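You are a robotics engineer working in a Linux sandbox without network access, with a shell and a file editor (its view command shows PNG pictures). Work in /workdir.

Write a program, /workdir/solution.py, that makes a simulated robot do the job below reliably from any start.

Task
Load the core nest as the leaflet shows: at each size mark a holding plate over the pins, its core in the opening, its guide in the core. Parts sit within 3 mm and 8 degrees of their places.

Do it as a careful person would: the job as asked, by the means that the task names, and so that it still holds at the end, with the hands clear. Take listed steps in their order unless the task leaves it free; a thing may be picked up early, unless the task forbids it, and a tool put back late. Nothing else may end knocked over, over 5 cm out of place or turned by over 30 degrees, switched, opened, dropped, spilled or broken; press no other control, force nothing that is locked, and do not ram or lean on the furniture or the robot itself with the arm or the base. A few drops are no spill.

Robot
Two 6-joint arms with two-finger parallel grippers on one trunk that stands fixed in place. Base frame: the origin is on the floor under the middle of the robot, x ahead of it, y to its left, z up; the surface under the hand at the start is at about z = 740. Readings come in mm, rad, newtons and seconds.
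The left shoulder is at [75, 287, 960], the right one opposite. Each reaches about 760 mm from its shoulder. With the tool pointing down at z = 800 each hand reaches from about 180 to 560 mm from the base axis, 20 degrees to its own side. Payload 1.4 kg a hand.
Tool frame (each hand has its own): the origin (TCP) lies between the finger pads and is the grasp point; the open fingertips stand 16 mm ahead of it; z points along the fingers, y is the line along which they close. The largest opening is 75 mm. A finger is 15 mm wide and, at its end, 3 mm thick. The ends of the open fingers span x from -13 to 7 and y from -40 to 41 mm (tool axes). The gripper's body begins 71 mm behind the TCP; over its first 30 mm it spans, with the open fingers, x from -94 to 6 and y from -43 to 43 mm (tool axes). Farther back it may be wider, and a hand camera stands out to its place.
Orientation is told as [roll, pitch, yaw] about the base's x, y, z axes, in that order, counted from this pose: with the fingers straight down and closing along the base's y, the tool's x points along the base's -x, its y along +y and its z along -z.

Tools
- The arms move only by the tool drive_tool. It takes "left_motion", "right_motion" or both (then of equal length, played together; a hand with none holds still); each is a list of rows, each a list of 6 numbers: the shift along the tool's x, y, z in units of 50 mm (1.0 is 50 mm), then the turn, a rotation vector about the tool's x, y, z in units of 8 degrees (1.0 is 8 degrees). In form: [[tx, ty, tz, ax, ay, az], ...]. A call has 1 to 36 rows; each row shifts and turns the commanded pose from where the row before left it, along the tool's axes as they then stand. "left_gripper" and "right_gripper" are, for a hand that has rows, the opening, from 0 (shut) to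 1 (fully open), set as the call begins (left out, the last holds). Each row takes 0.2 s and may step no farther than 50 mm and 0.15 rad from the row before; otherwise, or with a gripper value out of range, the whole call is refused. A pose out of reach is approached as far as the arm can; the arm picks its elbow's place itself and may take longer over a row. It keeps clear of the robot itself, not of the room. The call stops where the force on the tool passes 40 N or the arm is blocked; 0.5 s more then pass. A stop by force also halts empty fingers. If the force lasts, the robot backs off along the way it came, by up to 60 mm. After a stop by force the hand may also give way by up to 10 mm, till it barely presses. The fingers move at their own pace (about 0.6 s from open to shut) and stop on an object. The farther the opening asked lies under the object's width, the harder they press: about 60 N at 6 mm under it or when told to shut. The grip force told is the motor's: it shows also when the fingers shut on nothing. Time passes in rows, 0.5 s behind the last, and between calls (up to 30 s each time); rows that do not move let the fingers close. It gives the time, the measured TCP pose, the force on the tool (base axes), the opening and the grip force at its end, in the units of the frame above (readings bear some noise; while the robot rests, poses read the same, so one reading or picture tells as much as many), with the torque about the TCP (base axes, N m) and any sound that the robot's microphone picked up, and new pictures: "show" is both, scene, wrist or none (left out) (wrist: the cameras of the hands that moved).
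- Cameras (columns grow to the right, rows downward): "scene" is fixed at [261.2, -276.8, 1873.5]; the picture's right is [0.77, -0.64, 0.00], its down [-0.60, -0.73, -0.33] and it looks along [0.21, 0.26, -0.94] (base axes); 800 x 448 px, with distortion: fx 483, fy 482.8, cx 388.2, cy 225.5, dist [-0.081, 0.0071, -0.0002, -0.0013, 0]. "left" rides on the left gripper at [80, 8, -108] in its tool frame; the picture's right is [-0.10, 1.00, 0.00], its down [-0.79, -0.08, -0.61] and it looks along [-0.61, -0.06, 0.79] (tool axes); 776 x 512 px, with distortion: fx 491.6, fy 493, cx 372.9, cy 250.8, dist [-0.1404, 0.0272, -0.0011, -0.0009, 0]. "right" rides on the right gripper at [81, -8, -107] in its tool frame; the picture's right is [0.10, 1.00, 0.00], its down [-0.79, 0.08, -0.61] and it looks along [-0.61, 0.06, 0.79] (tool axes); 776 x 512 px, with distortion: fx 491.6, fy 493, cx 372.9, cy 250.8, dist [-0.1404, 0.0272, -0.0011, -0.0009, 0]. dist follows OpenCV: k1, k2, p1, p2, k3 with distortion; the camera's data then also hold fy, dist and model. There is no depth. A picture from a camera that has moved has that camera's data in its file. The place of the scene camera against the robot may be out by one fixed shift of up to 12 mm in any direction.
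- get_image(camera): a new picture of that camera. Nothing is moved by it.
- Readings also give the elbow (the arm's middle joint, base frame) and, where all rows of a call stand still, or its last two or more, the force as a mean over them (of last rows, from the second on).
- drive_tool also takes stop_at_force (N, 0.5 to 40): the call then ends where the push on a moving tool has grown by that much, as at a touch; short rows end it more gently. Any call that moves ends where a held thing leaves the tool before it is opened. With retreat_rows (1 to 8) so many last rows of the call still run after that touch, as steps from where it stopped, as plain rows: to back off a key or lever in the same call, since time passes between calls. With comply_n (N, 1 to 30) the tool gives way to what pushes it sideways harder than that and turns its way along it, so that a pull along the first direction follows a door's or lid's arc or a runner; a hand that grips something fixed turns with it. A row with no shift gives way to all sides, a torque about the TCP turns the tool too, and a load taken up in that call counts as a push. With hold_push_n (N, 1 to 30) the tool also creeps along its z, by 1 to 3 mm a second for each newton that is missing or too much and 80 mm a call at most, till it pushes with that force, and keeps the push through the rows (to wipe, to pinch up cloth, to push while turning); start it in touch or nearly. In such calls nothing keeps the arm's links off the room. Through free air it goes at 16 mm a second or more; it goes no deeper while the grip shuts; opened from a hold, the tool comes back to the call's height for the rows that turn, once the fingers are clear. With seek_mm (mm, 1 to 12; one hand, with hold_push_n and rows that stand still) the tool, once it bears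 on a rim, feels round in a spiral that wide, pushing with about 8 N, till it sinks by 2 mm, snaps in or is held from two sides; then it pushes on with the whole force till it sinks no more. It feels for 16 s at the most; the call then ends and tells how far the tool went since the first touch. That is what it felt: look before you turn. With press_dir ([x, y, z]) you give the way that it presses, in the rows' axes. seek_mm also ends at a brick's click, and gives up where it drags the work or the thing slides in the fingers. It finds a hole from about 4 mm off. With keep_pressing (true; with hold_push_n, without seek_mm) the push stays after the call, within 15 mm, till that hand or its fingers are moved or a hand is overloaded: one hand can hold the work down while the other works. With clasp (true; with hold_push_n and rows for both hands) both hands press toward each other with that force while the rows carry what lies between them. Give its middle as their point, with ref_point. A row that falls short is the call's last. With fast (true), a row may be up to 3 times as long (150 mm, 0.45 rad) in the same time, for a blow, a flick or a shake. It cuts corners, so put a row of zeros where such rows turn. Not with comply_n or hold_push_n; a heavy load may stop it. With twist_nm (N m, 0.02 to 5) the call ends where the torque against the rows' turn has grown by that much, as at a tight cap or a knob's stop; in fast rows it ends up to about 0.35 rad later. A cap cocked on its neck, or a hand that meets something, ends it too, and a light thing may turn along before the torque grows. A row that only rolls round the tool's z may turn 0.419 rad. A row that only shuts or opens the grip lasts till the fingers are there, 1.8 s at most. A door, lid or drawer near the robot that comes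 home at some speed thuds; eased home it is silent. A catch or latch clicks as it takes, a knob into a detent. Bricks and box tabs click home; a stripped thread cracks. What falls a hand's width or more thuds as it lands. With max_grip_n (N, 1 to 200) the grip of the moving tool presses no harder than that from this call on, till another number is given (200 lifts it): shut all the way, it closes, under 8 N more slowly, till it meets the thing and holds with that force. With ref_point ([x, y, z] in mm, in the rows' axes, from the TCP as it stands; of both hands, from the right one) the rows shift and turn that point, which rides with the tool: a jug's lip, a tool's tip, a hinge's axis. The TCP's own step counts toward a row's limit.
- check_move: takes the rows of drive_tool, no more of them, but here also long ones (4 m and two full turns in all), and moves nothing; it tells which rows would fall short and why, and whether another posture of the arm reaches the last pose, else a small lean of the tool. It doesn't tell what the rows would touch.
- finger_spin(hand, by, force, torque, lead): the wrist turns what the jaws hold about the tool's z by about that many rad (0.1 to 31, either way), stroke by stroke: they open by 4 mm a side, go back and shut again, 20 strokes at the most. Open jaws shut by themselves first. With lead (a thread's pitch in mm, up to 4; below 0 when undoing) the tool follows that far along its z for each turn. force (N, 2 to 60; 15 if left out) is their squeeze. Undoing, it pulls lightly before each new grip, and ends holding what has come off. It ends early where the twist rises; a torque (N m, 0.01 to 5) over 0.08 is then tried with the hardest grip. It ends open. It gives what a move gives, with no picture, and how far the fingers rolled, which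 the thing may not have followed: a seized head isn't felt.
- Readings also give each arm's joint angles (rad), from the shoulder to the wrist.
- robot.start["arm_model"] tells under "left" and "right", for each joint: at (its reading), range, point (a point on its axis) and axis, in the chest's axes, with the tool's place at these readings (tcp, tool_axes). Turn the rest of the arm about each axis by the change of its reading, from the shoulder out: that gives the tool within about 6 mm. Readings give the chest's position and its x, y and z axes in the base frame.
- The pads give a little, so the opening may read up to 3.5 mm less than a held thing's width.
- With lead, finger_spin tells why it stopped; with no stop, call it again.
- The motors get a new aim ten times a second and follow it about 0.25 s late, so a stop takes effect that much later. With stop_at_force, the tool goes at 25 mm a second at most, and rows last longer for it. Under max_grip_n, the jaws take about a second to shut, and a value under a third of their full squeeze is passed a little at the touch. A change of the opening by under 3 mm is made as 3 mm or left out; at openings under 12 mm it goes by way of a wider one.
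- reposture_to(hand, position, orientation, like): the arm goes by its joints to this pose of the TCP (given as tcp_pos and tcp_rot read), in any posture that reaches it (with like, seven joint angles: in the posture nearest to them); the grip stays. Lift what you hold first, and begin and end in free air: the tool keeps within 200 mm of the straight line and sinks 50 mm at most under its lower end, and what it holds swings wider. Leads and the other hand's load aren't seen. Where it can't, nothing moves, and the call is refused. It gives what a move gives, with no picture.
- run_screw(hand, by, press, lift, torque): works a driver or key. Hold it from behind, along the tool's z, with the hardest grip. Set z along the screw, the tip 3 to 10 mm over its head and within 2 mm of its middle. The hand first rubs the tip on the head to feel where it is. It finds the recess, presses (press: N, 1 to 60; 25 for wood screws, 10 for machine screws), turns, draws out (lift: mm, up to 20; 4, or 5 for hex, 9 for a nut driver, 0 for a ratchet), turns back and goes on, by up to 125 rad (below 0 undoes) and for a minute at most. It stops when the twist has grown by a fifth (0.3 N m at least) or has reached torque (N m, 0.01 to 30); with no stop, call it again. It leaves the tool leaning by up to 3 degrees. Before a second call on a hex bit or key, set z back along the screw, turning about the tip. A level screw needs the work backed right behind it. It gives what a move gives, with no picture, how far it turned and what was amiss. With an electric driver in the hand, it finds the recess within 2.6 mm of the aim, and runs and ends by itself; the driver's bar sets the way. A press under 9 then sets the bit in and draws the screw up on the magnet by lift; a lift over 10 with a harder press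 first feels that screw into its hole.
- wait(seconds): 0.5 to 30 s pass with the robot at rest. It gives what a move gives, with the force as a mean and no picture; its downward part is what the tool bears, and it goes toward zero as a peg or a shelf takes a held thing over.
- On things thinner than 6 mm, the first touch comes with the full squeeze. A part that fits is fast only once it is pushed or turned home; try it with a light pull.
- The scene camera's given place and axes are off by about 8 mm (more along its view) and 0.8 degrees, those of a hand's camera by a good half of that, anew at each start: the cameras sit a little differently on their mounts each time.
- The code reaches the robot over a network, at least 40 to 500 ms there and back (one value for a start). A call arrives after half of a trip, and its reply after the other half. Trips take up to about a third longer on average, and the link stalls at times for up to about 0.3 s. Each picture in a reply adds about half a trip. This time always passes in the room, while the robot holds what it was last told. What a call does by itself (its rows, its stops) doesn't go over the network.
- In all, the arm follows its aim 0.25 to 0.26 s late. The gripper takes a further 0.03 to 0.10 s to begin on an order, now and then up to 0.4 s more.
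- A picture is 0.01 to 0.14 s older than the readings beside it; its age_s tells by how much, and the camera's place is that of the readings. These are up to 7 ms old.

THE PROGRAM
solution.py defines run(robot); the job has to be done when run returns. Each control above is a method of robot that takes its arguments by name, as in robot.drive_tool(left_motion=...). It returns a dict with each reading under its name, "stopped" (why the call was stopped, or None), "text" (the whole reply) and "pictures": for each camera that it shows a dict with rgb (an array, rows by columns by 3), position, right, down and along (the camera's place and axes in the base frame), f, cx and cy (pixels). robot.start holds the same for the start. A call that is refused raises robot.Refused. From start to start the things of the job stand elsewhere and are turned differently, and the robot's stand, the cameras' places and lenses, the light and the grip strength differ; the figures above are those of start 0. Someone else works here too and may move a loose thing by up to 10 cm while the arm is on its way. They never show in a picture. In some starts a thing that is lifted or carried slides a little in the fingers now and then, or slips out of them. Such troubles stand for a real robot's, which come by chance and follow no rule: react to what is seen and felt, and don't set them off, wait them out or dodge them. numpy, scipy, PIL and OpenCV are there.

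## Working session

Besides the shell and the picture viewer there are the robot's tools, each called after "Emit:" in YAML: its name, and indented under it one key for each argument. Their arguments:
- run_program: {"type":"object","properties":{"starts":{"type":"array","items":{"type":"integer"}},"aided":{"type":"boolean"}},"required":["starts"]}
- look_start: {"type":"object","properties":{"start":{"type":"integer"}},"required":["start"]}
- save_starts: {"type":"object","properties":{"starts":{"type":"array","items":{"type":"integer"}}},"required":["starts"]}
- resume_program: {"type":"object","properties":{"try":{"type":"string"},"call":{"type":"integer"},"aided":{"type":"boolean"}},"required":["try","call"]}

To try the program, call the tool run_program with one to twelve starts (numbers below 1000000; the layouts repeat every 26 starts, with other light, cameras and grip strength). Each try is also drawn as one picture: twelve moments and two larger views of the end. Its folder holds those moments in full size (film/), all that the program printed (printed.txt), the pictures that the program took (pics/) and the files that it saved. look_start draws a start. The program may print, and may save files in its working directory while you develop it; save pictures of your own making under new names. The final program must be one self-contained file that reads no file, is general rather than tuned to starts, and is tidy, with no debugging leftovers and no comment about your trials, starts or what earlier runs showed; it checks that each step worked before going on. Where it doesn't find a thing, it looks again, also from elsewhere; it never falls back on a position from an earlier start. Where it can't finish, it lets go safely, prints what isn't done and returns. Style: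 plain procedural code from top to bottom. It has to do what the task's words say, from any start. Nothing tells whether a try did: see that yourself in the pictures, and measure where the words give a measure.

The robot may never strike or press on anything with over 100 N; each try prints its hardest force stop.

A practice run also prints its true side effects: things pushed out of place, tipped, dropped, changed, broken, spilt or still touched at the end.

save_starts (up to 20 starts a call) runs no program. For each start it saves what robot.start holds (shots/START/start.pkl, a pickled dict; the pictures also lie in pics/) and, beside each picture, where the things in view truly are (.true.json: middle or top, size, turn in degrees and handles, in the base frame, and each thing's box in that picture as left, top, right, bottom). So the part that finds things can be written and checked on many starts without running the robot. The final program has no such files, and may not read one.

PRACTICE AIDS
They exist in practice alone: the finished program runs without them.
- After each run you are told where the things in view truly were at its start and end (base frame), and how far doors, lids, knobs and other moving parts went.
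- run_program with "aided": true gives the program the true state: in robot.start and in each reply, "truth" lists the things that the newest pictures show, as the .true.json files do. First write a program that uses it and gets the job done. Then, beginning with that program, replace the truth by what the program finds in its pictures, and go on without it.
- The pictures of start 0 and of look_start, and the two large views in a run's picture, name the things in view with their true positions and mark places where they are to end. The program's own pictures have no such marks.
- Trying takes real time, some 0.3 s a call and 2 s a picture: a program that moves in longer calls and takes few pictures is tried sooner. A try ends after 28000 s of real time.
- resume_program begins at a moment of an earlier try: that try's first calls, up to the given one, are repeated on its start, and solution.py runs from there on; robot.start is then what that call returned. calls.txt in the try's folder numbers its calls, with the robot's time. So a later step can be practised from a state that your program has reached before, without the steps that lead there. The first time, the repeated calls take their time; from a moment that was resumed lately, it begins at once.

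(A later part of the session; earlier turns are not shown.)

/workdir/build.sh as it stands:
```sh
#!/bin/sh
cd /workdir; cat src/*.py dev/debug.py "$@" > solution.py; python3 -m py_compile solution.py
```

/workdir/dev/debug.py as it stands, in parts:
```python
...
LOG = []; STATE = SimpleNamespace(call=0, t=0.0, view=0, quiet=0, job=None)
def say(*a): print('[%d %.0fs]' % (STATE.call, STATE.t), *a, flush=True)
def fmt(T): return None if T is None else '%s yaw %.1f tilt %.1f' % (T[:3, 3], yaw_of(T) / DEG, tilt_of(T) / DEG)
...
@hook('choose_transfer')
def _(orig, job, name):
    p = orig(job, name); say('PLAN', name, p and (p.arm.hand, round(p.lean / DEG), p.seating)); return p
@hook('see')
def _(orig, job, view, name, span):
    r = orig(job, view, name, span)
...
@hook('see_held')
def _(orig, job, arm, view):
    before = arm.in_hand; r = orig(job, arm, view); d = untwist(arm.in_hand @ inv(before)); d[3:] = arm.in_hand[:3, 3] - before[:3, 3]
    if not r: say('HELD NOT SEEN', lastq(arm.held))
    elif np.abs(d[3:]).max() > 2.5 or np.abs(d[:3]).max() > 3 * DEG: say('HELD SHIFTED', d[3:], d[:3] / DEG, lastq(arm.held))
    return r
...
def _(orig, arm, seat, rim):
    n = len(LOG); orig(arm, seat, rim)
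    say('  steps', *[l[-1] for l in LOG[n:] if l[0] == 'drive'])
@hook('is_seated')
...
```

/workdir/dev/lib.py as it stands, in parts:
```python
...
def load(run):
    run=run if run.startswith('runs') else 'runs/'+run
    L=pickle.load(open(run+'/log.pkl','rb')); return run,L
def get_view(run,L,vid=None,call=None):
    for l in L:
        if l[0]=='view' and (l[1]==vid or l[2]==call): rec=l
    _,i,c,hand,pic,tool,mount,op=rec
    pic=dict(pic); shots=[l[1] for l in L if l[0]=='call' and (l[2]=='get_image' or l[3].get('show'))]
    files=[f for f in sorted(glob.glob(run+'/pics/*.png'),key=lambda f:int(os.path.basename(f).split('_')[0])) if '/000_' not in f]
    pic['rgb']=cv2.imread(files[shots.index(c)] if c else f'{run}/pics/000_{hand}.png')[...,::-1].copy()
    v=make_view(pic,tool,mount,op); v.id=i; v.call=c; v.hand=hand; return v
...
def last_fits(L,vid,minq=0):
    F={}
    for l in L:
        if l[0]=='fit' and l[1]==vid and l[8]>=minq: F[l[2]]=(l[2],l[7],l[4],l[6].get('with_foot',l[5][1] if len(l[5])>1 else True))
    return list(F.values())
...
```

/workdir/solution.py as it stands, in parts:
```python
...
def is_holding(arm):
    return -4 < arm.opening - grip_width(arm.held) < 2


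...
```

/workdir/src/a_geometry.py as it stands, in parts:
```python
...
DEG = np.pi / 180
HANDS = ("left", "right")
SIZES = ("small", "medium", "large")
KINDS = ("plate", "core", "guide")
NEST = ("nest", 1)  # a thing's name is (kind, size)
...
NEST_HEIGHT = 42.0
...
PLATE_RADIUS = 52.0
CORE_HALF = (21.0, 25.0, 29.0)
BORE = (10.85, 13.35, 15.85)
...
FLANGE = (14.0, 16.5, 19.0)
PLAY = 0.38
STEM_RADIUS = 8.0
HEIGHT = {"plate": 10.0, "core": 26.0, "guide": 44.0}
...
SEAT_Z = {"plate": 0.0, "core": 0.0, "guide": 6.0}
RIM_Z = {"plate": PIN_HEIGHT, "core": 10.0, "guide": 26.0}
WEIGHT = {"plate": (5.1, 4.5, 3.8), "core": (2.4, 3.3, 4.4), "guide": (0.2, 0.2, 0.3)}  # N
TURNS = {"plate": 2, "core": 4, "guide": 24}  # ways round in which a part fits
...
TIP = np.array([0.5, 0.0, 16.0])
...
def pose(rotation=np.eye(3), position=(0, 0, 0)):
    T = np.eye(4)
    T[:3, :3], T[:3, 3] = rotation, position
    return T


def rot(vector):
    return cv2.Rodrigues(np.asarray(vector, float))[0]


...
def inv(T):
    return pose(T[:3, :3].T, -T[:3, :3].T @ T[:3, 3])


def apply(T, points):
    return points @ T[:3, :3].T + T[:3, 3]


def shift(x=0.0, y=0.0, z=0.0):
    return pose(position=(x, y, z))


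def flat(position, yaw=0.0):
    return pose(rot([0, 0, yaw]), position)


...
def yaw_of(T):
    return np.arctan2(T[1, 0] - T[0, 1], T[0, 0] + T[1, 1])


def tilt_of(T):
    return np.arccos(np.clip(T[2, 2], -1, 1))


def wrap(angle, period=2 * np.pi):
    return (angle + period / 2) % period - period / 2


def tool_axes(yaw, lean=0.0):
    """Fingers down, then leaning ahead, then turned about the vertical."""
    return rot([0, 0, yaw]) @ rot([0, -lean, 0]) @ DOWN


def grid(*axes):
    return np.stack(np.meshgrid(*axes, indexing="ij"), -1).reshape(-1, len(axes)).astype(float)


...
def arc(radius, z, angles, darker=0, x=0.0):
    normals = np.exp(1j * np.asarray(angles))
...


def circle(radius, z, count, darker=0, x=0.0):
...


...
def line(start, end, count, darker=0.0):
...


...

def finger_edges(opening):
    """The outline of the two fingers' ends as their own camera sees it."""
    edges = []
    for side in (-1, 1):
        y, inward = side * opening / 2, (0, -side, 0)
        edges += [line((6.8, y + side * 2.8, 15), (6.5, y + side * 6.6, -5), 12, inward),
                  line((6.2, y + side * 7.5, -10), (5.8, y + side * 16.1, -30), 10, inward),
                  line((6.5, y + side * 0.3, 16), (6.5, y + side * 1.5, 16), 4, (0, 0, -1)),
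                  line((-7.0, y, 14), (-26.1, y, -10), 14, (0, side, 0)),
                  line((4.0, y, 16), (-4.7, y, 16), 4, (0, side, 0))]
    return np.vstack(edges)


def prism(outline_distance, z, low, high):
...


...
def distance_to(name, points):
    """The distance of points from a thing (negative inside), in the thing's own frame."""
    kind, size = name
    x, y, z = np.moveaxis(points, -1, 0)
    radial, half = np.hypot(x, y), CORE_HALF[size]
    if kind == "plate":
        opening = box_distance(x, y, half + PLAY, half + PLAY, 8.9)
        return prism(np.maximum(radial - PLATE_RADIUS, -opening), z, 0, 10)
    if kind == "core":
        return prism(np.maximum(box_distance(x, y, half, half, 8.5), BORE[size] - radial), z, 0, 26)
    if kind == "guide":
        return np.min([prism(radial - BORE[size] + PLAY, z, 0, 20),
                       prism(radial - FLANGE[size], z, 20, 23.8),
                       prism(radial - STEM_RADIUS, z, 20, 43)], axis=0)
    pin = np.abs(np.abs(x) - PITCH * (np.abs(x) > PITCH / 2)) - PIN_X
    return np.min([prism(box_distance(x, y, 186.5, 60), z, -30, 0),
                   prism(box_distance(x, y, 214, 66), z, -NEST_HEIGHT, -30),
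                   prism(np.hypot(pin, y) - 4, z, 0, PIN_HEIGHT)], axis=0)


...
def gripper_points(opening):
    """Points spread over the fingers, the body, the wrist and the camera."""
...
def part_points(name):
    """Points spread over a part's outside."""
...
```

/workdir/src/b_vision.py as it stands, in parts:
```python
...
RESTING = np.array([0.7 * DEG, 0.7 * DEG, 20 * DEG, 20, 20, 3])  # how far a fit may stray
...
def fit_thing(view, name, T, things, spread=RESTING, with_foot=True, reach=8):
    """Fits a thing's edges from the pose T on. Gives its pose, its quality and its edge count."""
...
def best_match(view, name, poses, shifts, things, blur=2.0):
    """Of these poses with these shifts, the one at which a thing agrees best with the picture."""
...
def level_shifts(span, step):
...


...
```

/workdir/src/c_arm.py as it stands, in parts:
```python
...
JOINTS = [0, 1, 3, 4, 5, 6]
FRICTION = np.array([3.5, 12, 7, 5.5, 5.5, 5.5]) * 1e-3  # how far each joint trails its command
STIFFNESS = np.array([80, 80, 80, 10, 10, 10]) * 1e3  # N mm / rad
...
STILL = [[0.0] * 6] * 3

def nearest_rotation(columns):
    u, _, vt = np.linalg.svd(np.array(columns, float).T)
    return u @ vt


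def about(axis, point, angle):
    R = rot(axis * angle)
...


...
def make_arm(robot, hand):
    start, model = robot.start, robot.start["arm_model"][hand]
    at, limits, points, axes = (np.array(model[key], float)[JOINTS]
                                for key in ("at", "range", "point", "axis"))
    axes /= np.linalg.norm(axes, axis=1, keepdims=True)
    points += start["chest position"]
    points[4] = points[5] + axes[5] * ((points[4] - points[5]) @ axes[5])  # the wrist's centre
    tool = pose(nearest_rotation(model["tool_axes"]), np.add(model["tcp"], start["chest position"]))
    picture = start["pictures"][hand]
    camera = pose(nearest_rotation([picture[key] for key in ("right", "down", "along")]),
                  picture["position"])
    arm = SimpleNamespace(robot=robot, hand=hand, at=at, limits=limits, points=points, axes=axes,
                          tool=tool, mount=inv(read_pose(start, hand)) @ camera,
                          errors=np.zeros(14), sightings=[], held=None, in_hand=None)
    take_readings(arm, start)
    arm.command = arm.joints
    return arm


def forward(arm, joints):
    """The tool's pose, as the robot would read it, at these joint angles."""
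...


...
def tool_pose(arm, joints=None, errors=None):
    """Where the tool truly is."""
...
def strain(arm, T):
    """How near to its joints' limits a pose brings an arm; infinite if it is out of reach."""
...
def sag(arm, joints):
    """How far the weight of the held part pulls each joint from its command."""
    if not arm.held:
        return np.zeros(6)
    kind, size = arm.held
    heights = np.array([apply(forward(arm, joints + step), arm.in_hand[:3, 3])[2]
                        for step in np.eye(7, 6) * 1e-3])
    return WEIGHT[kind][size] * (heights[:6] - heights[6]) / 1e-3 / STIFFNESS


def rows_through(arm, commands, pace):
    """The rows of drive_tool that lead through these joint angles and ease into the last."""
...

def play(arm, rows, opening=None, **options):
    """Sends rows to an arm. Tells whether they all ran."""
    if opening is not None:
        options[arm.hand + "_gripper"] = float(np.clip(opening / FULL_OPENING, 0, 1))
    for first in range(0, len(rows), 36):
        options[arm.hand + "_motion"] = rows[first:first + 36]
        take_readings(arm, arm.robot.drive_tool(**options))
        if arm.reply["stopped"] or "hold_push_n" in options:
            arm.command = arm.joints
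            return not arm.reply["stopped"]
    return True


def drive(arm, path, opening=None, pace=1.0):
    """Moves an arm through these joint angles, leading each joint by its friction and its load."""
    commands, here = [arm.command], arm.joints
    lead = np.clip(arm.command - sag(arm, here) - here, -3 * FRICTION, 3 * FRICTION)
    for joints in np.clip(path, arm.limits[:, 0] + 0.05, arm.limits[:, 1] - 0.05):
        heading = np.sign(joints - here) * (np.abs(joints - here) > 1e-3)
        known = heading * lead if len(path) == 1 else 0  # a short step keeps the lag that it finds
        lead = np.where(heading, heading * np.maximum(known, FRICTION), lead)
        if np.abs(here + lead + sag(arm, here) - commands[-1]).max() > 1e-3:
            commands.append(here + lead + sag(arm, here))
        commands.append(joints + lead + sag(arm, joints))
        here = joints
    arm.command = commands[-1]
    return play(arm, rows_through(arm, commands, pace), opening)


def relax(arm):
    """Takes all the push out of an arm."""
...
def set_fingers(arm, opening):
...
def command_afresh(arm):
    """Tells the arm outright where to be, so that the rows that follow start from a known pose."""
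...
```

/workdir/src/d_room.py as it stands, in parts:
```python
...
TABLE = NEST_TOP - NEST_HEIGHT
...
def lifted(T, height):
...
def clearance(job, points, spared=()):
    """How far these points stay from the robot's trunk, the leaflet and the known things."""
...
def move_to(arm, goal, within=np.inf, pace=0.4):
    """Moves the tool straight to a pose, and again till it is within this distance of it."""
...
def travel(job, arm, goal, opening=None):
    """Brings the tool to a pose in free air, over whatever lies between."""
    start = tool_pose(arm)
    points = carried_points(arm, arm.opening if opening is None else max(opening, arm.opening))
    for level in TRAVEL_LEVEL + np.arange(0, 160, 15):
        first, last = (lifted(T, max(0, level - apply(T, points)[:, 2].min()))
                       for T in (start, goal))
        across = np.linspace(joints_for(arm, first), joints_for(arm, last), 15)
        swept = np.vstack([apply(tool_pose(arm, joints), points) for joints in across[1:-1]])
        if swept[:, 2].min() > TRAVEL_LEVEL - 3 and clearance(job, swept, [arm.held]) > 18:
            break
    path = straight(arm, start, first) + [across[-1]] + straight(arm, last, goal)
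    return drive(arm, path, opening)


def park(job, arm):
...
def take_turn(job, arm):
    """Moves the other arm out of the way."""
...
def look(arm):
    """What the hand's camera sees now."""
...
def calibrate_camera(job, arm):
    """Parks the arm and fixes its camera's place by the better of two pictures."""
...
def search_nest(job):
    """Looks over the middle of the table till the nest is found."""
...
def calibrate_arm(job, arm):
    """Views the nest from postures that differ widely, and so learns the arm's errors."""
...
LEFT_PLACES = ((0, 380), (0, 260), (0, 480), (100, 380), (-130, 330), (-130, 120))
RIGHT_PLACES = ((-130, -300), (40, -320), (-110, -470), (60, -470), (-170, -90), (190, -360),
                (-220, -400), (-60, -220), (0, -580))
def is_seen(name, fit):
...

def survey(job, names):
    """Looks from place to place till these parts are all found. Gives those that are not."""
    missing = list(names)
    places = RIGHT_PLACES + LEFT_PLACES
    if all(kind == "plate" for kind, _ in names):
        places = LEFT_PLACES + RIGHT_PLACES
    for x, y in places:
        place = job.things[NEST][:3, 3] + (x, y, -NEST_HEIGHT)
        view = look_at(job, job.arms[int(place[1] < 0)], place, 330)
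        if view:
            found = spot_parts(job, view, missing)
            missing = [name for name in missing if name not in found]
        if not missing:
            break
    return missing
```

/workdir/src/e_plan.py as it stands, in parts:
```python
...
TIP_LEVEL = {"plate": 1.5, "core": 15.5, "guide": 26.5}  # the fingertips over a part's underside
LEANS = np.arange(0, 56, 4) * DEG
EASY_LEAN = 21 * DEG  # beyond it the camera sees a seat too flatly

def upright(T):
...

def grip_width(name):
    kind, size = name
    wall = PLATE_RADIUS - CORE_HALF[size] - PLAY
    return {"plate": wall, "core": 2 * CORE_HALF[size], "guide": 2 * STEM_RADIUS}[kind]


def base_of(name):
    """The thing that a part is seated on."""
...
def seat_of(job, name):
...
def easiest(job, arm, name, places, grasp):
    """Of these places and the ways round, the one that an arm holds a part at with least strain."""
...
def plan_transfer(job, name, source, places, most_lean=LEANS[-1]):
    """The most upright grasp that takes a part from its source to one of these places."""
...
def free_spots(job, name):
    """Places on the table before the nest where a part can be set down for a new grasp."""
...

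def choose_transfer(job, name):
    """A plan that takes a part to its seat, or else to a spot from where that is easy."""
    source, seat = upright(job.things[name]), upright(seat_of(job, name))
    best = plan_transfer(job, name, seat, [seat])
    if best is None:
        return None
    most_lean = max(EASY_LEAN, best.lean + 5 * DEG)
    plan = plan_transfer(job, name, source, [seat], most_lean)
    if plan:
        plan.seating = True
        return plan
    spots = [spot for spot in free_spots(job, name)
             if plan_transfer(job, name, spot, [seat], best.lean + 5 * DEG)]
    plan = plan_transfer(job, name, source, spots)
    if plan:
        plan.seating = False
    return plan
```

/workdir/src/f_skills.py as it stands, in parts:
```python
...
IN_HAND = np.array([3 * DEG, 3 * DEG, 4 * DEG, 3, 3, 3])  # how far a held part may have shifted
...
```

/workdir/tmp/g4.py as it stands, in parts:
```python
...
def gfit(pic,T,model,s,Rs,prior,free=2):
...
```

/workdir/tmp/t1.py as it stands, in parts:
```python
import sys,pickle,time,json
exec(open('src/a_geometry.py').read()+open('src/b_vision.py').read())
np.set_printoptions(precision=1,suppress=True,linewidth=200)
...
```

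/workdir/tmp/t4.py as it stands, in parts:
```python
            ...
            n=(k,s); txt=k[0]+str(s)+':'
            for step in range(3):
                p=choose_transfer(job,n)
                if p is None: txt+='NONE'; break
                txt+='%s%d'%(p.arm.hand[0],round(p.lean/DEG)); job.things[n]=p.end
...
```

View /workdir/tmp/a.png

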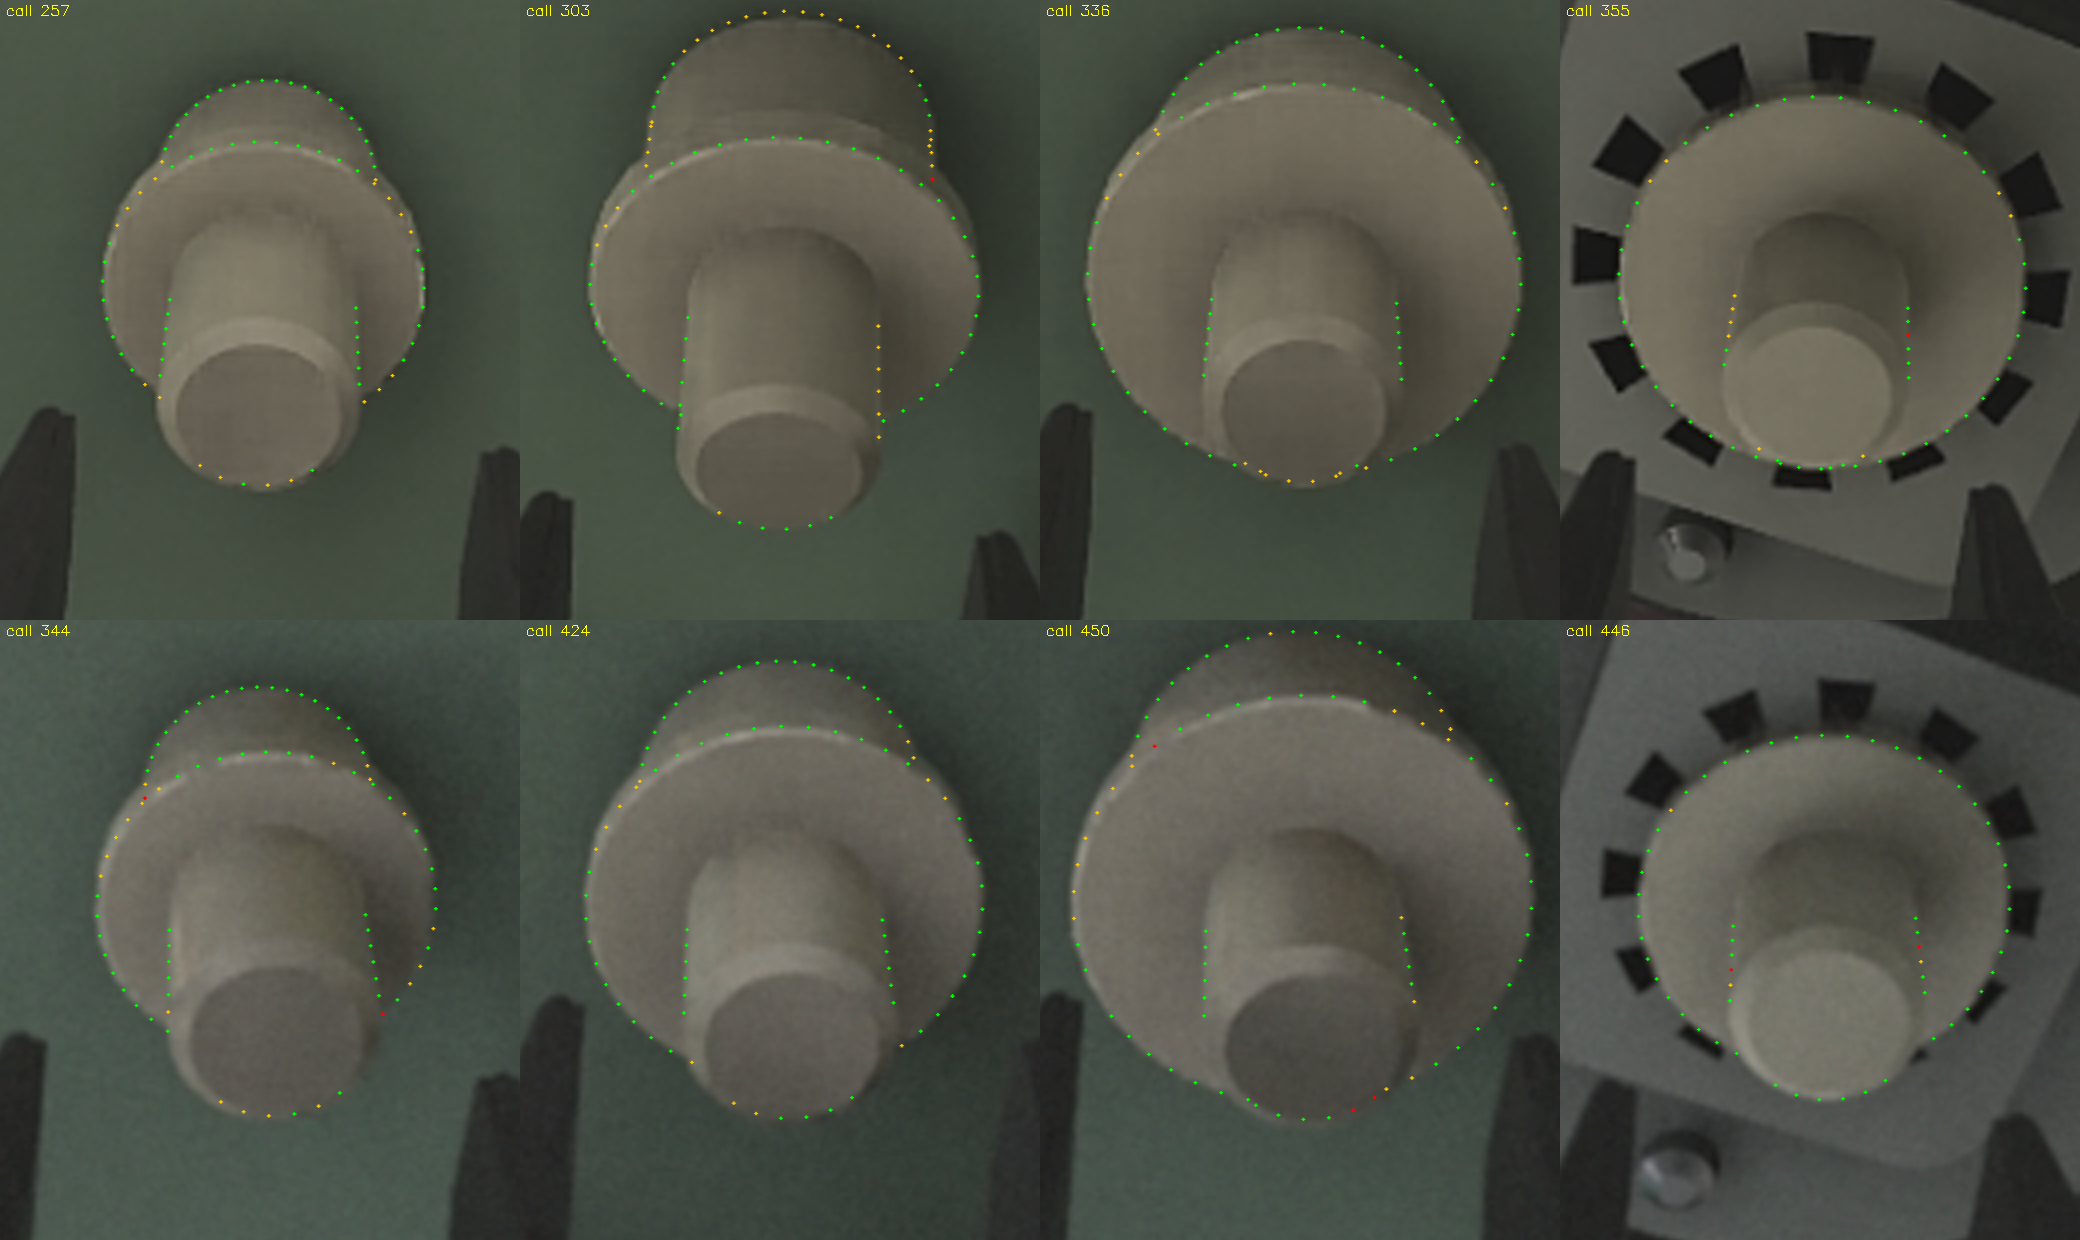

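```bash
cd /workdir; cat > tmp/gfit.py <<'EOF'
exec(open('/workdir/dev/lib.py').read())
np.set_printoptions(precision=2)
S=[]
for r,cs in (('012_start4',(255,257,270,274,276,301,303,334,336,263,282,284,288,308,310,313,341,343,345)),('012_start7',(342,344,356,361,422,424,448,450,349,370,372,374,429,431,433,455,457,459))):
    run,L=load(r)
    for c in cs:
        v=get_view(run,L,call=c); F=[f for f in last_fits(L,v.id,.3) if f[0][0]=='guide']; S.append((v,F[0][0],F[0][1]))
P=dict(foot_r=0.6,foot_z=.6,fl_r=0.,fl_z=23.8,top_r=6.5,sh_z=42.5,low_z=20.)
def guide_edges(size, eye):
    toward = np.arctan2(eye[1], eye[0]); body = BORE[size] - PLAY
    steep = eye[2] > np.hypot(*eye[:2])
    a=np.arange(48)*2*np.pi/48; near=np.cos(a)
    edges = [circle(body-P['foot_r'], 0, 48) if P['foot_z']==0 else circle(body,P['foot_z'],48), circle(FLANGE[size]-P['fl_r'], P['fl_z'], 48), circle(P['top_r'],44,24)]
    for radius, low, high, count in ((body, 2, 19, 9), (STEM_RADIUS, 26, 42, 6)):
        graze = np.arccos(min(1.0, radius / (np.hypot(*eye[:2]) + 1e-6)))
        for angle in (toward - graze, toward + graze):
            x, y = radius * np.cos(angle), radius * np.sin(angle)
            edges.append(line((x, y, low), (x, y, high), count))
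    return edges
def score():
    out=[]
    for v,n,T in S:
        f=fit_thing(v,n,T,{},RESTING if v.opening>20 else IN_HAND,reach=5); f=fit_thing(v,n,f.pose,{},RESTING if v.opening>20 else IN_HAND,reach=4); out.append((f.quality,v.opening<20,f.pose[2,3],*(inv(v.tool)@f.pose)[:3,3]))
    o=np.array(out); return 'table q %.3f z %.1f±%.1f  held q %.3f'%(o[o[:,1]==0,0].mean(),o[o[:,1]==0,2].mean(),o[o[:,1]==0,2].std(),o[o[:,1]==1,0].mean()),o
print(score()[0])
for k,vals in dict(foot_z=(0.01,.3,.6,1,1.5),fl_r=(-.2,0,.2,.4),fl_z=(23.4,23.7,24),top_r=(6.3,6.5,6.7,7)).items():
    old=P[k]
    for x in vals: P[k]=x; print(k,x,score()[0])
    P[k]=old
P['foot_z']=0
for x in (0,.4,.8,1.2): P['foot_r']=x; print('foot_r',x,score()[0])
EOF
python3 tmp/gfit.py
```

```text
table q 0.728 z 741.2±1.4  held q 0.662
foot_z 0.01 table q 0.696 z 741.0±1.4  held q 0.655
foot_z 0.3 table q 0.709 z 741.1±1.4  held q 0.664
foot_z 0.6 table q 0.728 z 741.2±1.4  held q 0.662
foot_z 1 table q 0.745 z 741.4±1.4  held q 0.687
foot_z 1.5 table q 0.789 z 741.6±1.4  held q 0.704
fl_r -0.2 table q 0.751 z 740.4±1.2  held q 0.674
fl_r 0 table q 0.728 z 741.2±1.4  held q 0.662
fl_r 0.2 table q 0.692 z 742.1±1.7  held q 0.678
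fl_r 0.4 table q 0.719 z 742.6±2.2  held q 0.719
fl_z 23.4 table q 0.799 z 741.7±1.5  held q 0.687
fl_z 23.7 table q 0.739 z 741.4±1.4  held q 0.673
fl_z 24 table q 0.700 z 741.0±1.4  held q 0.664
top_r 6.3 table q 0.731 z 741.8±1.4  held q 0.661
top_r 6.5 table q 0.728 z 741.2±1.4  held q 0.662
top_r 6.7 table q 0.684 z 741.2±1.8  held q 0.694
top_r 7 table q 0.674 z 741.3±1.7  held q 0.682
foot_r 0 table q 0.694 z 741.0±1.4  held q 0.656
foot_r 0.4 table q 0.760 z 741.5±1.4  held q 0.691
foot_r 0.8 table q 0.811 z 742.0±1.4  held q 0.681
foot_r 1.2 table q 0.814 z 742.0±1.3  held q 0.709
```

```bash
cd /workdir; cat > tmp/gfit2.py <<'EOF'
src=open('tmp/gfit.py').read()
exec(src[:src.index('P=dict')])
P=dict(cr=1.5,cz=1.5,fl_r=0.,fl_z=23.5,top_r=6.5,sh_z=42.5,body=0.,stem=0.)
def guide_edges(size, eye):
    toward = np.arctan2(eye[1], eye[0]); body = BORE[size] - PLAY+P['body']
    a=np.arange(48)*2*np.pi/48
    shows=np.hypot(*eye[:2])*np.cos(a-toward)*P['cz']-eye[2]*P['cr']>body*P['cz']   # chamfer faces the eye
    edges = [arc(body-P['cr'],0,a[shows]),arc(body,P['cz'],a[~shows]), circle(FLANGE[size]-P['fl_r'], P['fl_z'], 48), circle(P['top_r'],44,24)]
    for radius, low, high, count in ((body, 3, 19, 9), (STEM_RADIUS+P['stem'], 26, 42, 6)):
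        graze = np.arccos(min(1.0, radius / (np.hypot(*eye[:2]) + 1e-6)))
        for angle in (toward - graze, toward + graze):
            x, y = radius * np.cos(angle), radius * np.sin(angle)
            edges.append(line((x, y, low), (x, y, high), count))
    return edges
exec(src[src.index('def score'):src.index('print(score()')])
def val():
    t,o=score(); return o[:,0].mean(),t
best=val(); print(best)
for rnd in range(2):
  for k,d in dict(cz=.5,cr=.5,fl_z=.2,fl_r=.1,top_r=.15,body=.1,stem=.1).items():
    for s in (1,-1):
        while True:
            P[k]+=s*d; v=val()
            if v[0]>best[0]: best=v
            else: P[k]-=s*d; break
    print(k,round(P[k],2),best)
EOF
python3 tmp/gfit2.py
```

```text
(np.float64(0.7637299702320683), 'table q 0.829 z 741.9±1.4  held q 0.708')
cz 2.0 (np.float64(0.7671045880440103), 'table q 0.836 z 742.1±1.3  held q 0.708')
cr 2.0 (np.float64(0.7696075288263845), 'table q 0.836 z 742.1±1.3  held q 0.713')
fl_z 23.5 (np.float64(0.7696075288263845), 'table q 0.836 z 742.1±1.3  held q 0.713')
fl_r 0.0 (np.float64(0.7696075288263845), 'table q 0.836 z 742.1±1.3  held q 0.713')
top_r 6.5 (np.float64(0.7696075288263845), 'table q 0.836 z 742.1±1.3  held q 0.713')
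body 0.1 (np.float64(0.7719847336768351), 'table q 0.834 z 742.0±1.3  held q 0.719')
stem 0.0 (np.float64(0.7719847336768351), 'table q 0.834 z 742.0±1.3  held q 0.719')
cz 2.0 (np.float64(0.7719847336768351), 'table q 0.834 z 742.0±1.3  held q 0.719')
cr 2.0 (np.float64(0.7719847336768351), 'table q 0.834 z 742.0±1.3  held q 0.719')
fl_z 23.5 (np.float64(0.7719847336768351), 'table q 0.834 z 742.0±1.3  held q 0.719')
fl_r 0.0 (np.float64(0.7719847336768351), 'table q 0.834 z 742.0±1.3  held q 0.719')
top_r 6.5 (np.float64(0.7719847336768351), 'table q 0.834 z 742.0±1.3  held q 0.719')
body 0.1 (np.float64(0.7719847336768351), 'table q 0.834 z 742.0±1.3  held q 0.719')
stem 0.0 (np.float64(0.7719847336768351), 'table q 0.834 z 742.0±1.3  held q 0.719')
```

```bash
cd /workdir; python3 - <<'EOF'
def sub(p,a,b,n=1):
    s=open(p).read(); assert a in s,(p,a); open(p,'w').write(s.replace(a,b) if n==0 else s.replace(a,b,n))
G='src/a_geometry.py'
sub(G,'''    toward = np.arctan2(eye[1], eye[0])
    body = BORE[size] - PLAY
    edges = [circle(body, 0, 48), circle(FLANGE[size], 23.8, 48),
             arc(7.0, 44, toward + np.pi + np.linspace(-0.7, 0.7, 6))]
    for radius, low, high, count in ((body, 1, 19, 9), (STEM_RADIUS, 26, 42, 6)):
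        graze = np.arccos(min(1.0, radius / (np.hypot(*eye[:2]) + 1e-6)))
''','''    toward, away = np.arctan2(eye[1], eye[0]), np.hypot(*eye[:2])
    body = BORE[size] - PLAY
    angles = np.arange(48) * 7.5 * DEG
    chamfer_shows = away * np.cos(angles - toward) - eye[2] > body
    top = angles[::2] if np.linalg.norm(eye) < 250 else toward + np.linspace(2.4, 3.9, 6)
    edges = [arc(body - 2, 0, angles[chamfer_shows]), arc(body, 2, angles[~chamfer_shows]),
             circle(FLANGE[size], 23.5, 48), arc(6.5, 44, top)]
    for radius, low, high, count in ((body, 3, 19, 9), (STEM_RADIUS, 26, 42, 6)):
        graze = np.arccos(min(1.0, radius / (away + 1e-6)))
''')
sub(G,'''        return np.min([prism(radial - BORE[size] + PLAY, z, 0, 20),
                       prism(radial - FLANGE[size], z, 20, 23.8),
                       prism(radial - STEM_RADIUS, z, 20, 43)], axis=0)''','''        return np.min([prism(radial - BORE[size] + PLAY + np.clip(2 - z, 0, 2), z, 0, 20),
                       prism(radial - FLANGE[size], z, 20, 23.5),
                       prism(radial - STEM_RADIUS, z, 20, 43)], axis=0)''')
sub(G,'''def finger_edges(opening):''','''def grip_width(name):
    kind, size = name
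    wall = PLATE_RADIUS - CORE_HALF[size] - PLAY
    return {"plate": wall, "core": 2 * CORE_HALF[size], "guide": 2 * STEM_RADIUS}[kind]


def finger_edges(opening):''')
E='src/e_plan.py'
sub(E,'''def grip_width(name):
    kind, size = name
    wall = PLATE_RADIUS - CORE_HALF[size] - PLAY
    return {"plate": wall, "core": 2 * CORE_HALF[size], "guide": 2 * STEM_RADIUS}[kind]


''','')
sub(E,'''    plan = plan_transfer(job, name, source, spots)
    if plan:
        plan.seating = False
    return plan
''','''    plan = plan_transfer(job, name, source, spots, most_lean)
    if plan:
        plan.seating = False
    return plan


def plan_drag(job, name):
    """A way to draw a far core nearer, with the shut fingertips lying on their side in its bore."""
    source = upright(job.things[name])
    arm = min(job.arms, key=lambda arm: np.linalg.norm(source[:3, 3] - arm.points[0]))
    bearing = np.arctan2(*(source[:3, 3] - arm.points[0])[1::-1])
    tip = source[:3, 3] + (0, 0, HEIGHT["core"] - 6)
    for lean, swerve, roll in grid(range(30, 67, 3), (0, 15, -15, 30, -30), (90, -90)) * DEG:
        axes = tool_axes(bearing + swerve, lean) @ rot([0, 0, roll])
        hook = pose(axes, tip - axes @ TIP)
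        if not np.isfinite(strain(arm, hook) + strain(arm, lifted(hook, 35))):
            continue
        for turn in np.array([0, 15, -15, 30, -30, 45, -45]) * DEG:
            way = rot([0, 0, bearing + turn]) @ (-DRAG_LENGTH, 0, 0)
            points = np.vstack([apply(hook, gripper_points(0)), apply(source, part_points(name))])
            swept = np.vstack([points + share * way for share in np.linspace(0.1, 1.1, 8)])
            if (abs(turn - swerve) < 20 * DEG and clearance(job, swept, [name]) > 8
                    and np.isfinite(strain(arm, shift(*way) @ hook))):
                return SimpleNamespace(arm=arm, hook=inv(source) @ hook, way=way)
    return None
''')
sub(E,'''def choose_transfer(job, name):''','''def choose_transfer(job, name, most_lean):''')
sub(E,'''    most_lean = max(EASY_LEAN, best.lean + 5 * DEG)
    plan = plan_transfer(job, name, source, [seat], most_lean)
''','''    plan = plan_transfer(job, name, source, [seat], max(EASY_LEAN, best.lean + 5 * DEG))
''')
sub(E,'''EASY_LEAN =''','''DRAG_LENGTH = 80.0
EASY_LEAN =''')
C='src/c_arm.py'
sub(C,'np.array([3.5, 12, 7, 5.5, 5.5, 5.5])','np.array([2.2, 13.5, 5, 5, 4.5, 4.3])')
sub(C,'''def nearest_rotation''','''class Mishap(Exception):
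    """A move was stopped, or the held part has left the fingers."""


def nearest_rotation''')
sub(C,"held=None, in_hand=None)","held=None, in_hand=None, pressing=0.0)")
sub(C,'''    """How far the weight of the held part pulls each joint from its command."""
    if not arm.held:
        return np.zeros(6)
    kind, size = arm.held
    heights = np.array([apply(forward(arm, joints + step), arm.in_hand[:3, 3])[2]
                        for step in np.eye(7, 6) * 1e-3])
    return WEIGHT[kind][size] * (heights[:6] - heights[6]) / 1e-3 / STIFFNESS
''','''    """How far each joint gives under the held part's weight, or as the fingertips press down."""
    point, load = TIP, -arm.pressing
    if arm.held:
        kind, size = arm.held
        point, load = arm.in_hand[:3, 3], WEIGHT[kind][size]
    heights = np.array([apply(forward(arm, joints + step), point)[2]
                        for step in np.eye(7, 6) * 1e-3])
    return load * (heights[:6] - heights[6]) / 1e-3 / STIFFNESS
''')
sub(C,'''def play(arm, rows, opening=None, **options):
    """Sends rows to an arm. Tells whether they all ran."""
''','''def is_holding(arm, name):
    return -4 < arm.opening - grip_width(name) < 2


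def play(arm, rows, opening=None, **options):
    """Sends rows to an arm, and checks that they ran and that it still has what it held."""
    seeking = "seek_mm" in options
''')
sub(C,'''        if arm.reply["stopped"] or "hold_push_n" in options:
            arm.command = arm.joints
            return not arm.reply["stopped"]
    return True
''','''        if arm.reply["stopped"] or seeking:
            arm.command = arm.joints
        if (arm.reply["stopped"] and not seeking) or (arm.held and not is_holding(arm, arm.held)):
            raise Mishap
''')
sub(C,"    return play(arm, rows_through(arm, commands, pace), opening)","    play(arm, rows_through(arm, commands, pace), opening)")
sub(C,"-3 * FRICTION, 3 * FRICTION)","-FRICTION - 0.015, FRICTION + 0.015)")
D='src/d_room.py'
sub(D,"    return drive(arm, path, opening)","    drive(arm, path, opening)")
sub(D,'''def survey(job, names):
    """Looks from place to place till these parts are all found. Gives those that are not."""
    missing = list(names)
    places = RIGHT_PLACES + LEFT_PLACES
    if all(kind == "plate" for kind, _ in names):
        places = LEFT_PLACES + RIGHT_PLACES
    for x, y in places:
        place = job.things[NEST][:3, 3] + (x, y, -NEST_HEIGHT)
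        view''','''def lose(job, name):
    job.last_places[name] = job.things.pop(name)[:3, 3]


def survey(job, names):
    """Looks from place to place till these parts are all found. Gives those that are not."""
    missing = list(names)
    around = LEFT_PLACES + RIGHT_PLACES if names[0][0] == "plate" else RIGHT_PLACES + LEFT_PLACES
    places = [job.last_places[name][:2] for name in names if name in job.last_places]
    for x, y in places + list(job.things[NEST][:2, 3] + around):
        place = np.array([x, y, TABLE])
        view''')
EOF
cat > src/f_skills.py <<'EOF'


# ---------------------------------------------------------------- seeing a part at close range

IN_HAND = np.array([3 * DEG, 3 * DEG, 4 * DEG, 3, 3, 3])  # how far a held part may have shifted


def refit(view, name, T, span, things):
    """Looks for a standing thing within this span of a pose. Gives its pose, or None."""
    start = best_match(view, name, [upright(T)], level_shifts(span, min(2, span / 4)), things)
    fit = fit_thing(view, name, start, things)
    return fit.pose if is_seen(name, fit) else None


def see(job, view, name, span):
    """Looks for a part near its known place. Notes where it is, or that it is not there."""
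    T = refit(view, name, job.things[name], span, job.things)
    if T is None:
        lose(job, name)
    else:
        job.things[name] = T
    return T is not None


def see_held(job, arm, view, things):
    """Measures how the held part sits in the fingers, also after it has slid in them."""
    name, T = arm.held, view.tool @ arm.in_hand
    fit = fit_thing(view, name, T, things, IN_HAND)
    if not is_seen(name, fit):
        swung = [about(view.tool[:3, 1], view.tool[:3, 3], angle) @ T
                 for angle in np.arange(-30, 31, 5) * DEG]
        slid = grid(np.arange(-14, 15, 1.5), [0], np.arange(-14, 15, 1.5)) @ view.tool[:3, :3].T
        fit = fit_thing(view, name, best_match(view, name, swung, slid, {}), things, IN_HAND)
    if is_seen(name, fit):
        arm.in_hand = inv(view.tool) @ fit.pose
    job.things[name] = view.tool @ arm.in_hand
    return is_seen(name, fit)


def seat_on(job, name, base):
    """A part's seat when its base is at this pose, the way round that the part now is."""
    seat = base @ inv(job.things[base_of(name)]) @ seat_of(job, name)
    turn = yaw_of(inv(seat) @ job.things[name])
    if name[0] != "guide":
        turn -= wrap(turn, 2 * np.pi / TURNS[name[0]])
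    return seat @ flat((0, 0, 0), turn)


def is_seated(job, view, name):
    """Whether a picture shows a part down on its seat. If not, the part counts as lost."""
    base = job.things[base_of(name)]
    job.things[name] = seat_on(job, name, base)
    seen = refit(view, base_of(name), base, 8, job.things)
    slack = 5.0 if seen is None or name[0] == "plate" else 2.5
    base = base if seen is None else seen
    seat = seat_on(job, name, base)
    T = refit(view, name, seat, slack, {**job.things, base_of(name): base})
    if T is not None and np.abs((inv(seat) @ T)[:3, 3]).max() < slack and tilt_of(T) < 4 * DEG:
        return True
    lose(job, name)
    return False


# ---------------------------------------------------------------- taking and placing

def draw_off(arm):
    move_to(arm, lifted(tool_pose(arm), 45))
    command_afresh(arm)


def release(job, arm):
    """Opens the fingers a little and draws them off upward."""
    job.things[arm.held], arm.held = tool_pose(arm) @ arm.in_hand, None
    relax(arm)
    set_fingers(arm, arm.opening + 10)
    draw_off(arm)


def pick(job, name, plan):
    """Takes a part and lifts it. Tells whether it is in the hand."""
    arm, grasp, kind = plan.arm, plan.grasp, name[0]
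    depth = HEIGHT[kind] - TIP_LEVEL[kind]
    take_turn(job, arm)
    job.things[name] = plan.start
    travel(job, arm, lifted(plan.start @ grasp, depth + 35), grip_width(name) + 14)
    if not see(job, look(arm), name, 14):
        return False
    move_to(arm, lifted(upright(job.things[name]) @ grasp, depth + 10), 4)
    if not see(job, look(arm), name, 4):
        return False
    goal = upright(job.things[name]) @ grasp
    move_to(arm, lifted(goal, depth + 4), 3)
    move_to(arm, goal, 2.5)
    arm.in_hand = inv(tool_pose(arm)) @ job.things[name]
    arm.in_hand[1, 3] = inv(grasp)[1, 3]  # the fingers centre it
    set_fingers(arm, 0)
    if not is_holding(arm, name):
        set_fingers(arm, max(arm.opening, grip_width(name)) + 10)
        draw_off(arm)
        lose(job, name)
        return False
    arm.held = name
    move_to(arm, lifted(tool_pose(arm), 25), 8)
    see_held(job, arm, look(arm), {})
    return True


def drag(job, name, plan):
    """Draws a core over the table toward the robot."""
    arm = plan.arm
    take_turn(job, arm)
    travel(job, arm, lifted(upright(job.things[name]) @ plan.hook, 45), 0)
    if see(job, look(arm), name, 14):
        hook = upright(job.things[name]) @ plan.hook
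        move_to(arm, lifted(hook, 14), 3)
        move_to(arm, hook)
        arm.pressing = 6.0
        move_to(arm, shift(*plan.way) @ hook, pace=0.3)
        arm.pressing = 0.0
        relax(arm)
        job.things[name] = shift(*(tool_pose(arm) - hook)[:2, 3]) @ job.things[name]
        draw_off(arm)
        lose(job, name)


def set_down(job, arm, place):
    """Puts the held part on the table."""
    name, goal = arm.held, place @ inv(arm.in_hand)
    travel(job, arm, lifted(goal, 20))
    move_to(arm, lifted(goal, -6), pace=0.25)
    release(job, arm)
    see(job, look(arm), name, 10)


def sight_seat(job, arm, base, span):
    """Sees the held part and its base in one picture. Gives the base's pose and the seat."""
    name, view = arm.held, look(arm)
    see_held(job, arm, view, {base_of(name): base})
    seen = refit(view, base_of(name), base, span, job.things)
    base = base if seen is None else seen
    return base, seat_on(job, name, base)


def held_from(arm, seat):
    """Where the held part is, counted from its seat."""
    return (inv(seat) @ tool_pose(arm) @ arm.in_hand)[:3, 3]


def lower_onto(arm, seat, rim):
    """Lines the held part up over the rim in small steps, then lowers it all the way."""
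    goal = seat @ inv(arm.in_hand)
    for _ in range(4):
        for height in (8, 3):
            move_to(arm, lifted(goal, rim + height))
        if np.hypot(*held_from(arm, seat)[:2]) < 1.3:
            break
    move_to(arm, lifted(goal, -6), pace=0.2)


def insert(job, arm, end):
    """Steers the held part onto its seat and lets go. Tells whether it got there."""
    name = arm.held
    rim = RIM_Z[name[0]] - SEAT_Z[name[0]]
    travel(job, arm, lifted(end @ inv(arm.in_hand), rim + 25))
    base = job.things[base_of(name)]
    for _ in range(3):
        base, seat = sight_seat(job, arm, base, 10)
        move_to(arm, lifted(seat @ inv(arm.in_hand), rim + 12), 4)
        base, seat = sight_seat(job, arm, base, 4)
        lower_onto(arm, seat, rim)
        base, seat = sight_seat(job, arm, base, 4)
        if held_from(arm, seat)[2] > 3:
            play(arm, STILL, hold_push_n=10, seek_mm=4, press_dir=(-tool_pose(arm)[2, :3]).tolist())
            base, seat = sight_seat(job, arm, base, 4)
        if held_from(arm, seat)[2] <= 3:
            release(job, arm)
            return is_seated(job, look(arm), name)
        move_to(arm, lifted(tool_pose(arm), 25))
    return False
EOF
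cat > src/g_job.py <<'EOF'


# ---------------------------------------------------------------- the job

PARTS = [(kind, size) for kind in KINDS for size in range(3)]


def get_ready(job):
    """Finds the nest, calibrates both arms by it and looks for the parts."""
    for arm in job.arms:
        calibrate_camera(job, arm)
    if not (search_nest(job) and all(calibrate_arm(job, arm) for arm in job.arms)):
        return False
    survey(job, PARTS[3:])
    survey(job, PARTS[:3])
    return True


def clear_hand(job):
    """Gets the working hand empty and clear after a step that went wrong."""
    arm = job.working
    name, arm.pressing = arm.held, 0.0
    if name and is_holding(arm, name):
        spot = easiest(job, arm, name, free_spots(job, name), inv(arm.in_hand))[1]
        if spot is not None:
            return set_down(job, arm, spot)
    if name:
        release(job, arm)
        lose(job, name)
    else:
        draw_off(arm)


def bring_nearer(job, name):
    """Takes the next step toward seating a part. Tells whether it is then seated."""
    plan = choose_transfer(job, name, 36 * DEG)
    if plan is None and name[0] == "core":
        pull = plan_drag(job, name)
        if pull:
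            drag(job, name, pull)
            return False
    plan = plan or choose_transfer(job, name, LEANS[-1])
    if plan is None:
        lose(job, name)
    elif pick(job, name, plan):
        if not plan.seating:
            set_down(job, plan.arm, plan.end)
        elif insert(job, plan.arm, plan.end):
            return True
    return False


def load(job, name):
    """Brings one part to its seat, by as many steps as it takes. Tells whether it is there."""
    for _ in range(12):
        try:
            if job.working.held:
                clear_hand(job)
            if name not in job.things and survey(job, [name]):
                return False
            if bring_nearer(job, name):
                return True
        except Mishap:
            clear_hand(job)
    return False


def work(job):
    if not get_ready(job):
        return
    for name in PARTS:
        if (base_of(name) == NEST or base_of(name) in job.seated) and load(job, name):
            job.seated.append(name)


def run(robot):
    job = SimpleNamespace(arms=[make_arm(robot, hand) for hand in HANDS], working=None,
                          things={}, last_places={}, seated=[])
    work(job)
    if job.working:
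        park(job, job.working)
    for kind, size in PARTS:
        if (kind, size) not in job.seated:
            print(f"Not done: the {SIZES[size]} {kind} is not seated.")
EOF
python3 - <<'EOF'
p='/workdir/dev/debug.py'; s=open(p).read()
s=s.replace("def _(orig, job, name):\n    p = orig(job, name); say('PLAN'","def _(orig, job, name, most):\n    p = orig(job, name, most); say('PLAN'")
s=s.replace("def _(orig, job, arm, view):\n    before = arm.in_hand; r = orig(job, arm, view)","def _(orig, job, arm, view, things):\n    before = arm.in_hand; r = orig(job, arm, view, things)")
s=s.replace("@hook('see')\n","""@hook('plan_drag')
def _(orig, job, name):
    p = orig(job, name); say('DRAG', name, fmt(job.things[name]), p and (p.arm.hand, 'lean %.0f' % (np.arccos(-p.hook[2, 2]) / DEG), p.way)); return p
@hook('see')
""")
s=s.replace("    say('  steps', *[l[-1] for l in LOG[n:] if l[0] == 'drive'])","    D = [l[-1] for l in LOG[n:] if l[0] == 'drive']; say('  steps', len(D), *D[-2:])")
open(p,'w').write(s)
p='/workdir/tmp/t4.py'; s=open(p).read()
s=s.replace("""            for step in range(3):
                p=choose_transfer(job,n)
""","""            for step in range(7):
                p=choose_transfer(job,n,36*DEG)
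                if p is None and k=='core':
                    d=plan_drag(job,n)
                    if d:
                        txt+='D%d/%d>'%(round(np.arccos(-d.hook[2,2])/DEG),round(np.arctan2(*-d.way[1::-1])/DEG)); job.things[n]=shift(*d.way*.85)@job.things[n]; continue
                p=p or choose_transfer(job,n,LEANS[-1])
""")
open(p,'w').write(s)
EOF
cat > dev/x5.py <<'EOF'
@hook('work')
def _(orig, job):
    arm = job.arms[1]
    for a in job.arms: calibrate_camera(job, a)
    search_nest(job); calibrate_arm(job, arm); survey(job, PARTS[3:])
    name = ('core', 2)
    for n in (('core', 0), ('core', 1)): pass
    for k in range(2):
        keep = {n: job.things.pop(n) for n in (('core', 0), ('core', 1))} if 0 else {}
        p = plan_drag(job, name)
        if not p: break
        drag(job, name, p); survey(job, [name])
EOF
./build.sh dev/x5.py;  (python3 tmp/t4.py 0 1 2 3 4 5 6 7 8 9 10 11 12 > tmp/o1.txt &  python3 tmp/t4.py 13 14 15 16 17 18 19 20 21 22 23 24 25 > tmp/o2.txt; wait); cat tmp/o1.txt tmp/o2.txt | grep -E "D|NONE|[45][0-9]"
```

```text
0 p0:l0 p1:l20 p2:l0>r0 c0:r0>l0 c1:r28>r16 c2:D60/-1>D45/-1>r36>r0 g0:r0>l0 g1:r20 g2:r0 8s
1 p0:l0 p1:l20 p2:l8>r4 c0:r32>l0 c1:r16 c2:D30/-3>r32>r0 g0:r0>l0 g1:r20 g2:r0 4s
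3 p0:l0 p1:l20 p2:l0>r0 c0:r36>l0 c1:r16 c2:D30/-23>r24>r0 g0:r0>l0 g1:r20 g2:r0 5s
6 p0:l4 p1:l0>r0 p2:l0>r0 c0:r12>l16 c1:r0 c2:D30/-11>r20 g0:r0>l20 g1:r0 g2:r0 10s
8 p0:l0 p1:l20 p2:l0>r0 c0:D33/-20>r32>l0 c1:r16 c2:r24>r0 g0:r0>l0 g1:r20 g2:r0 4s
9 p0:l0 p1:l20 p2:l0>r0 c0:r20>l0 c1:r16 c2:D36/-4>r36>r0 g0:r0>l0 g1:r20 g2:r24>r0 6s
11 p0:l12 p1:l0>r0 p2:l0>r0 c0:r20 c1:r28>r0 c2:D45/-15>D30/-15>r28>r0 g0:r20 g1:r0 g2:r0 6s
12 p0:l0 p1:l8 p2:l24>l0 c0:r0>l0 c1:r24>l0 c2:D30/9>r28>l16 g0:r0>l0 g1:l0 g2:r0>l16 11s
15 p0:l12 p1:l0>r0 p2:l8>r0 c0:r20 c1:r0 c2:D30/-14>r28>r0 g0:r20 g1:r0 g2:r0 4s
16 p0:l0 p1:l20 p2:l12>r0 c0:r20>l0 c1:r36>r16 c2:D45/-9>D30/-9>r28>r0 g0:r0>l0 g1:r20 g2:r0 7s
18 p0:l0 p1:l24 p2:l28>r0 c0:r32>l16 c1:r0>l28 c2:D36/-6>r36>r20 g0:r0>l20 g1:r32 g2:r20 19s
21 p0:l0 p1:l20 p2:l0>r0 c0:r0>l0 c1:r16 c2:D54/14>D30/13>r32>r0 g0:r0>l0 g1:r28>r20 g2:r0 10s
22 p0:l0 p1:l20 p2:l4>r0 c0:r20>l0 c1:r16 c2:D36/-1>r28>r0 g0:r0>l0 g1:r20 g2:r0 5s
23 p0:l0 p1:l0 p2:l24>r0 c0:r0>l0 c1:r20>l0 c2:D30/0>r28>r0 g0:r0>l0 g1:r0>l0 g2:r0 6s
24 p0:l0 p1:l20 p2:l0>r0 c0:r0>l0 c1:r16 c2:D30/-3>r28>r0 g0:r0>l0 g1:r20 g2:r0 4s
25 p0:l0 p1:l20 p2:l0>r0 c0:r0>l0 c1:r16 c2:D39/-1>r32>r0 g0:r0>l0 g1:r20 g2:r0 5s
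```

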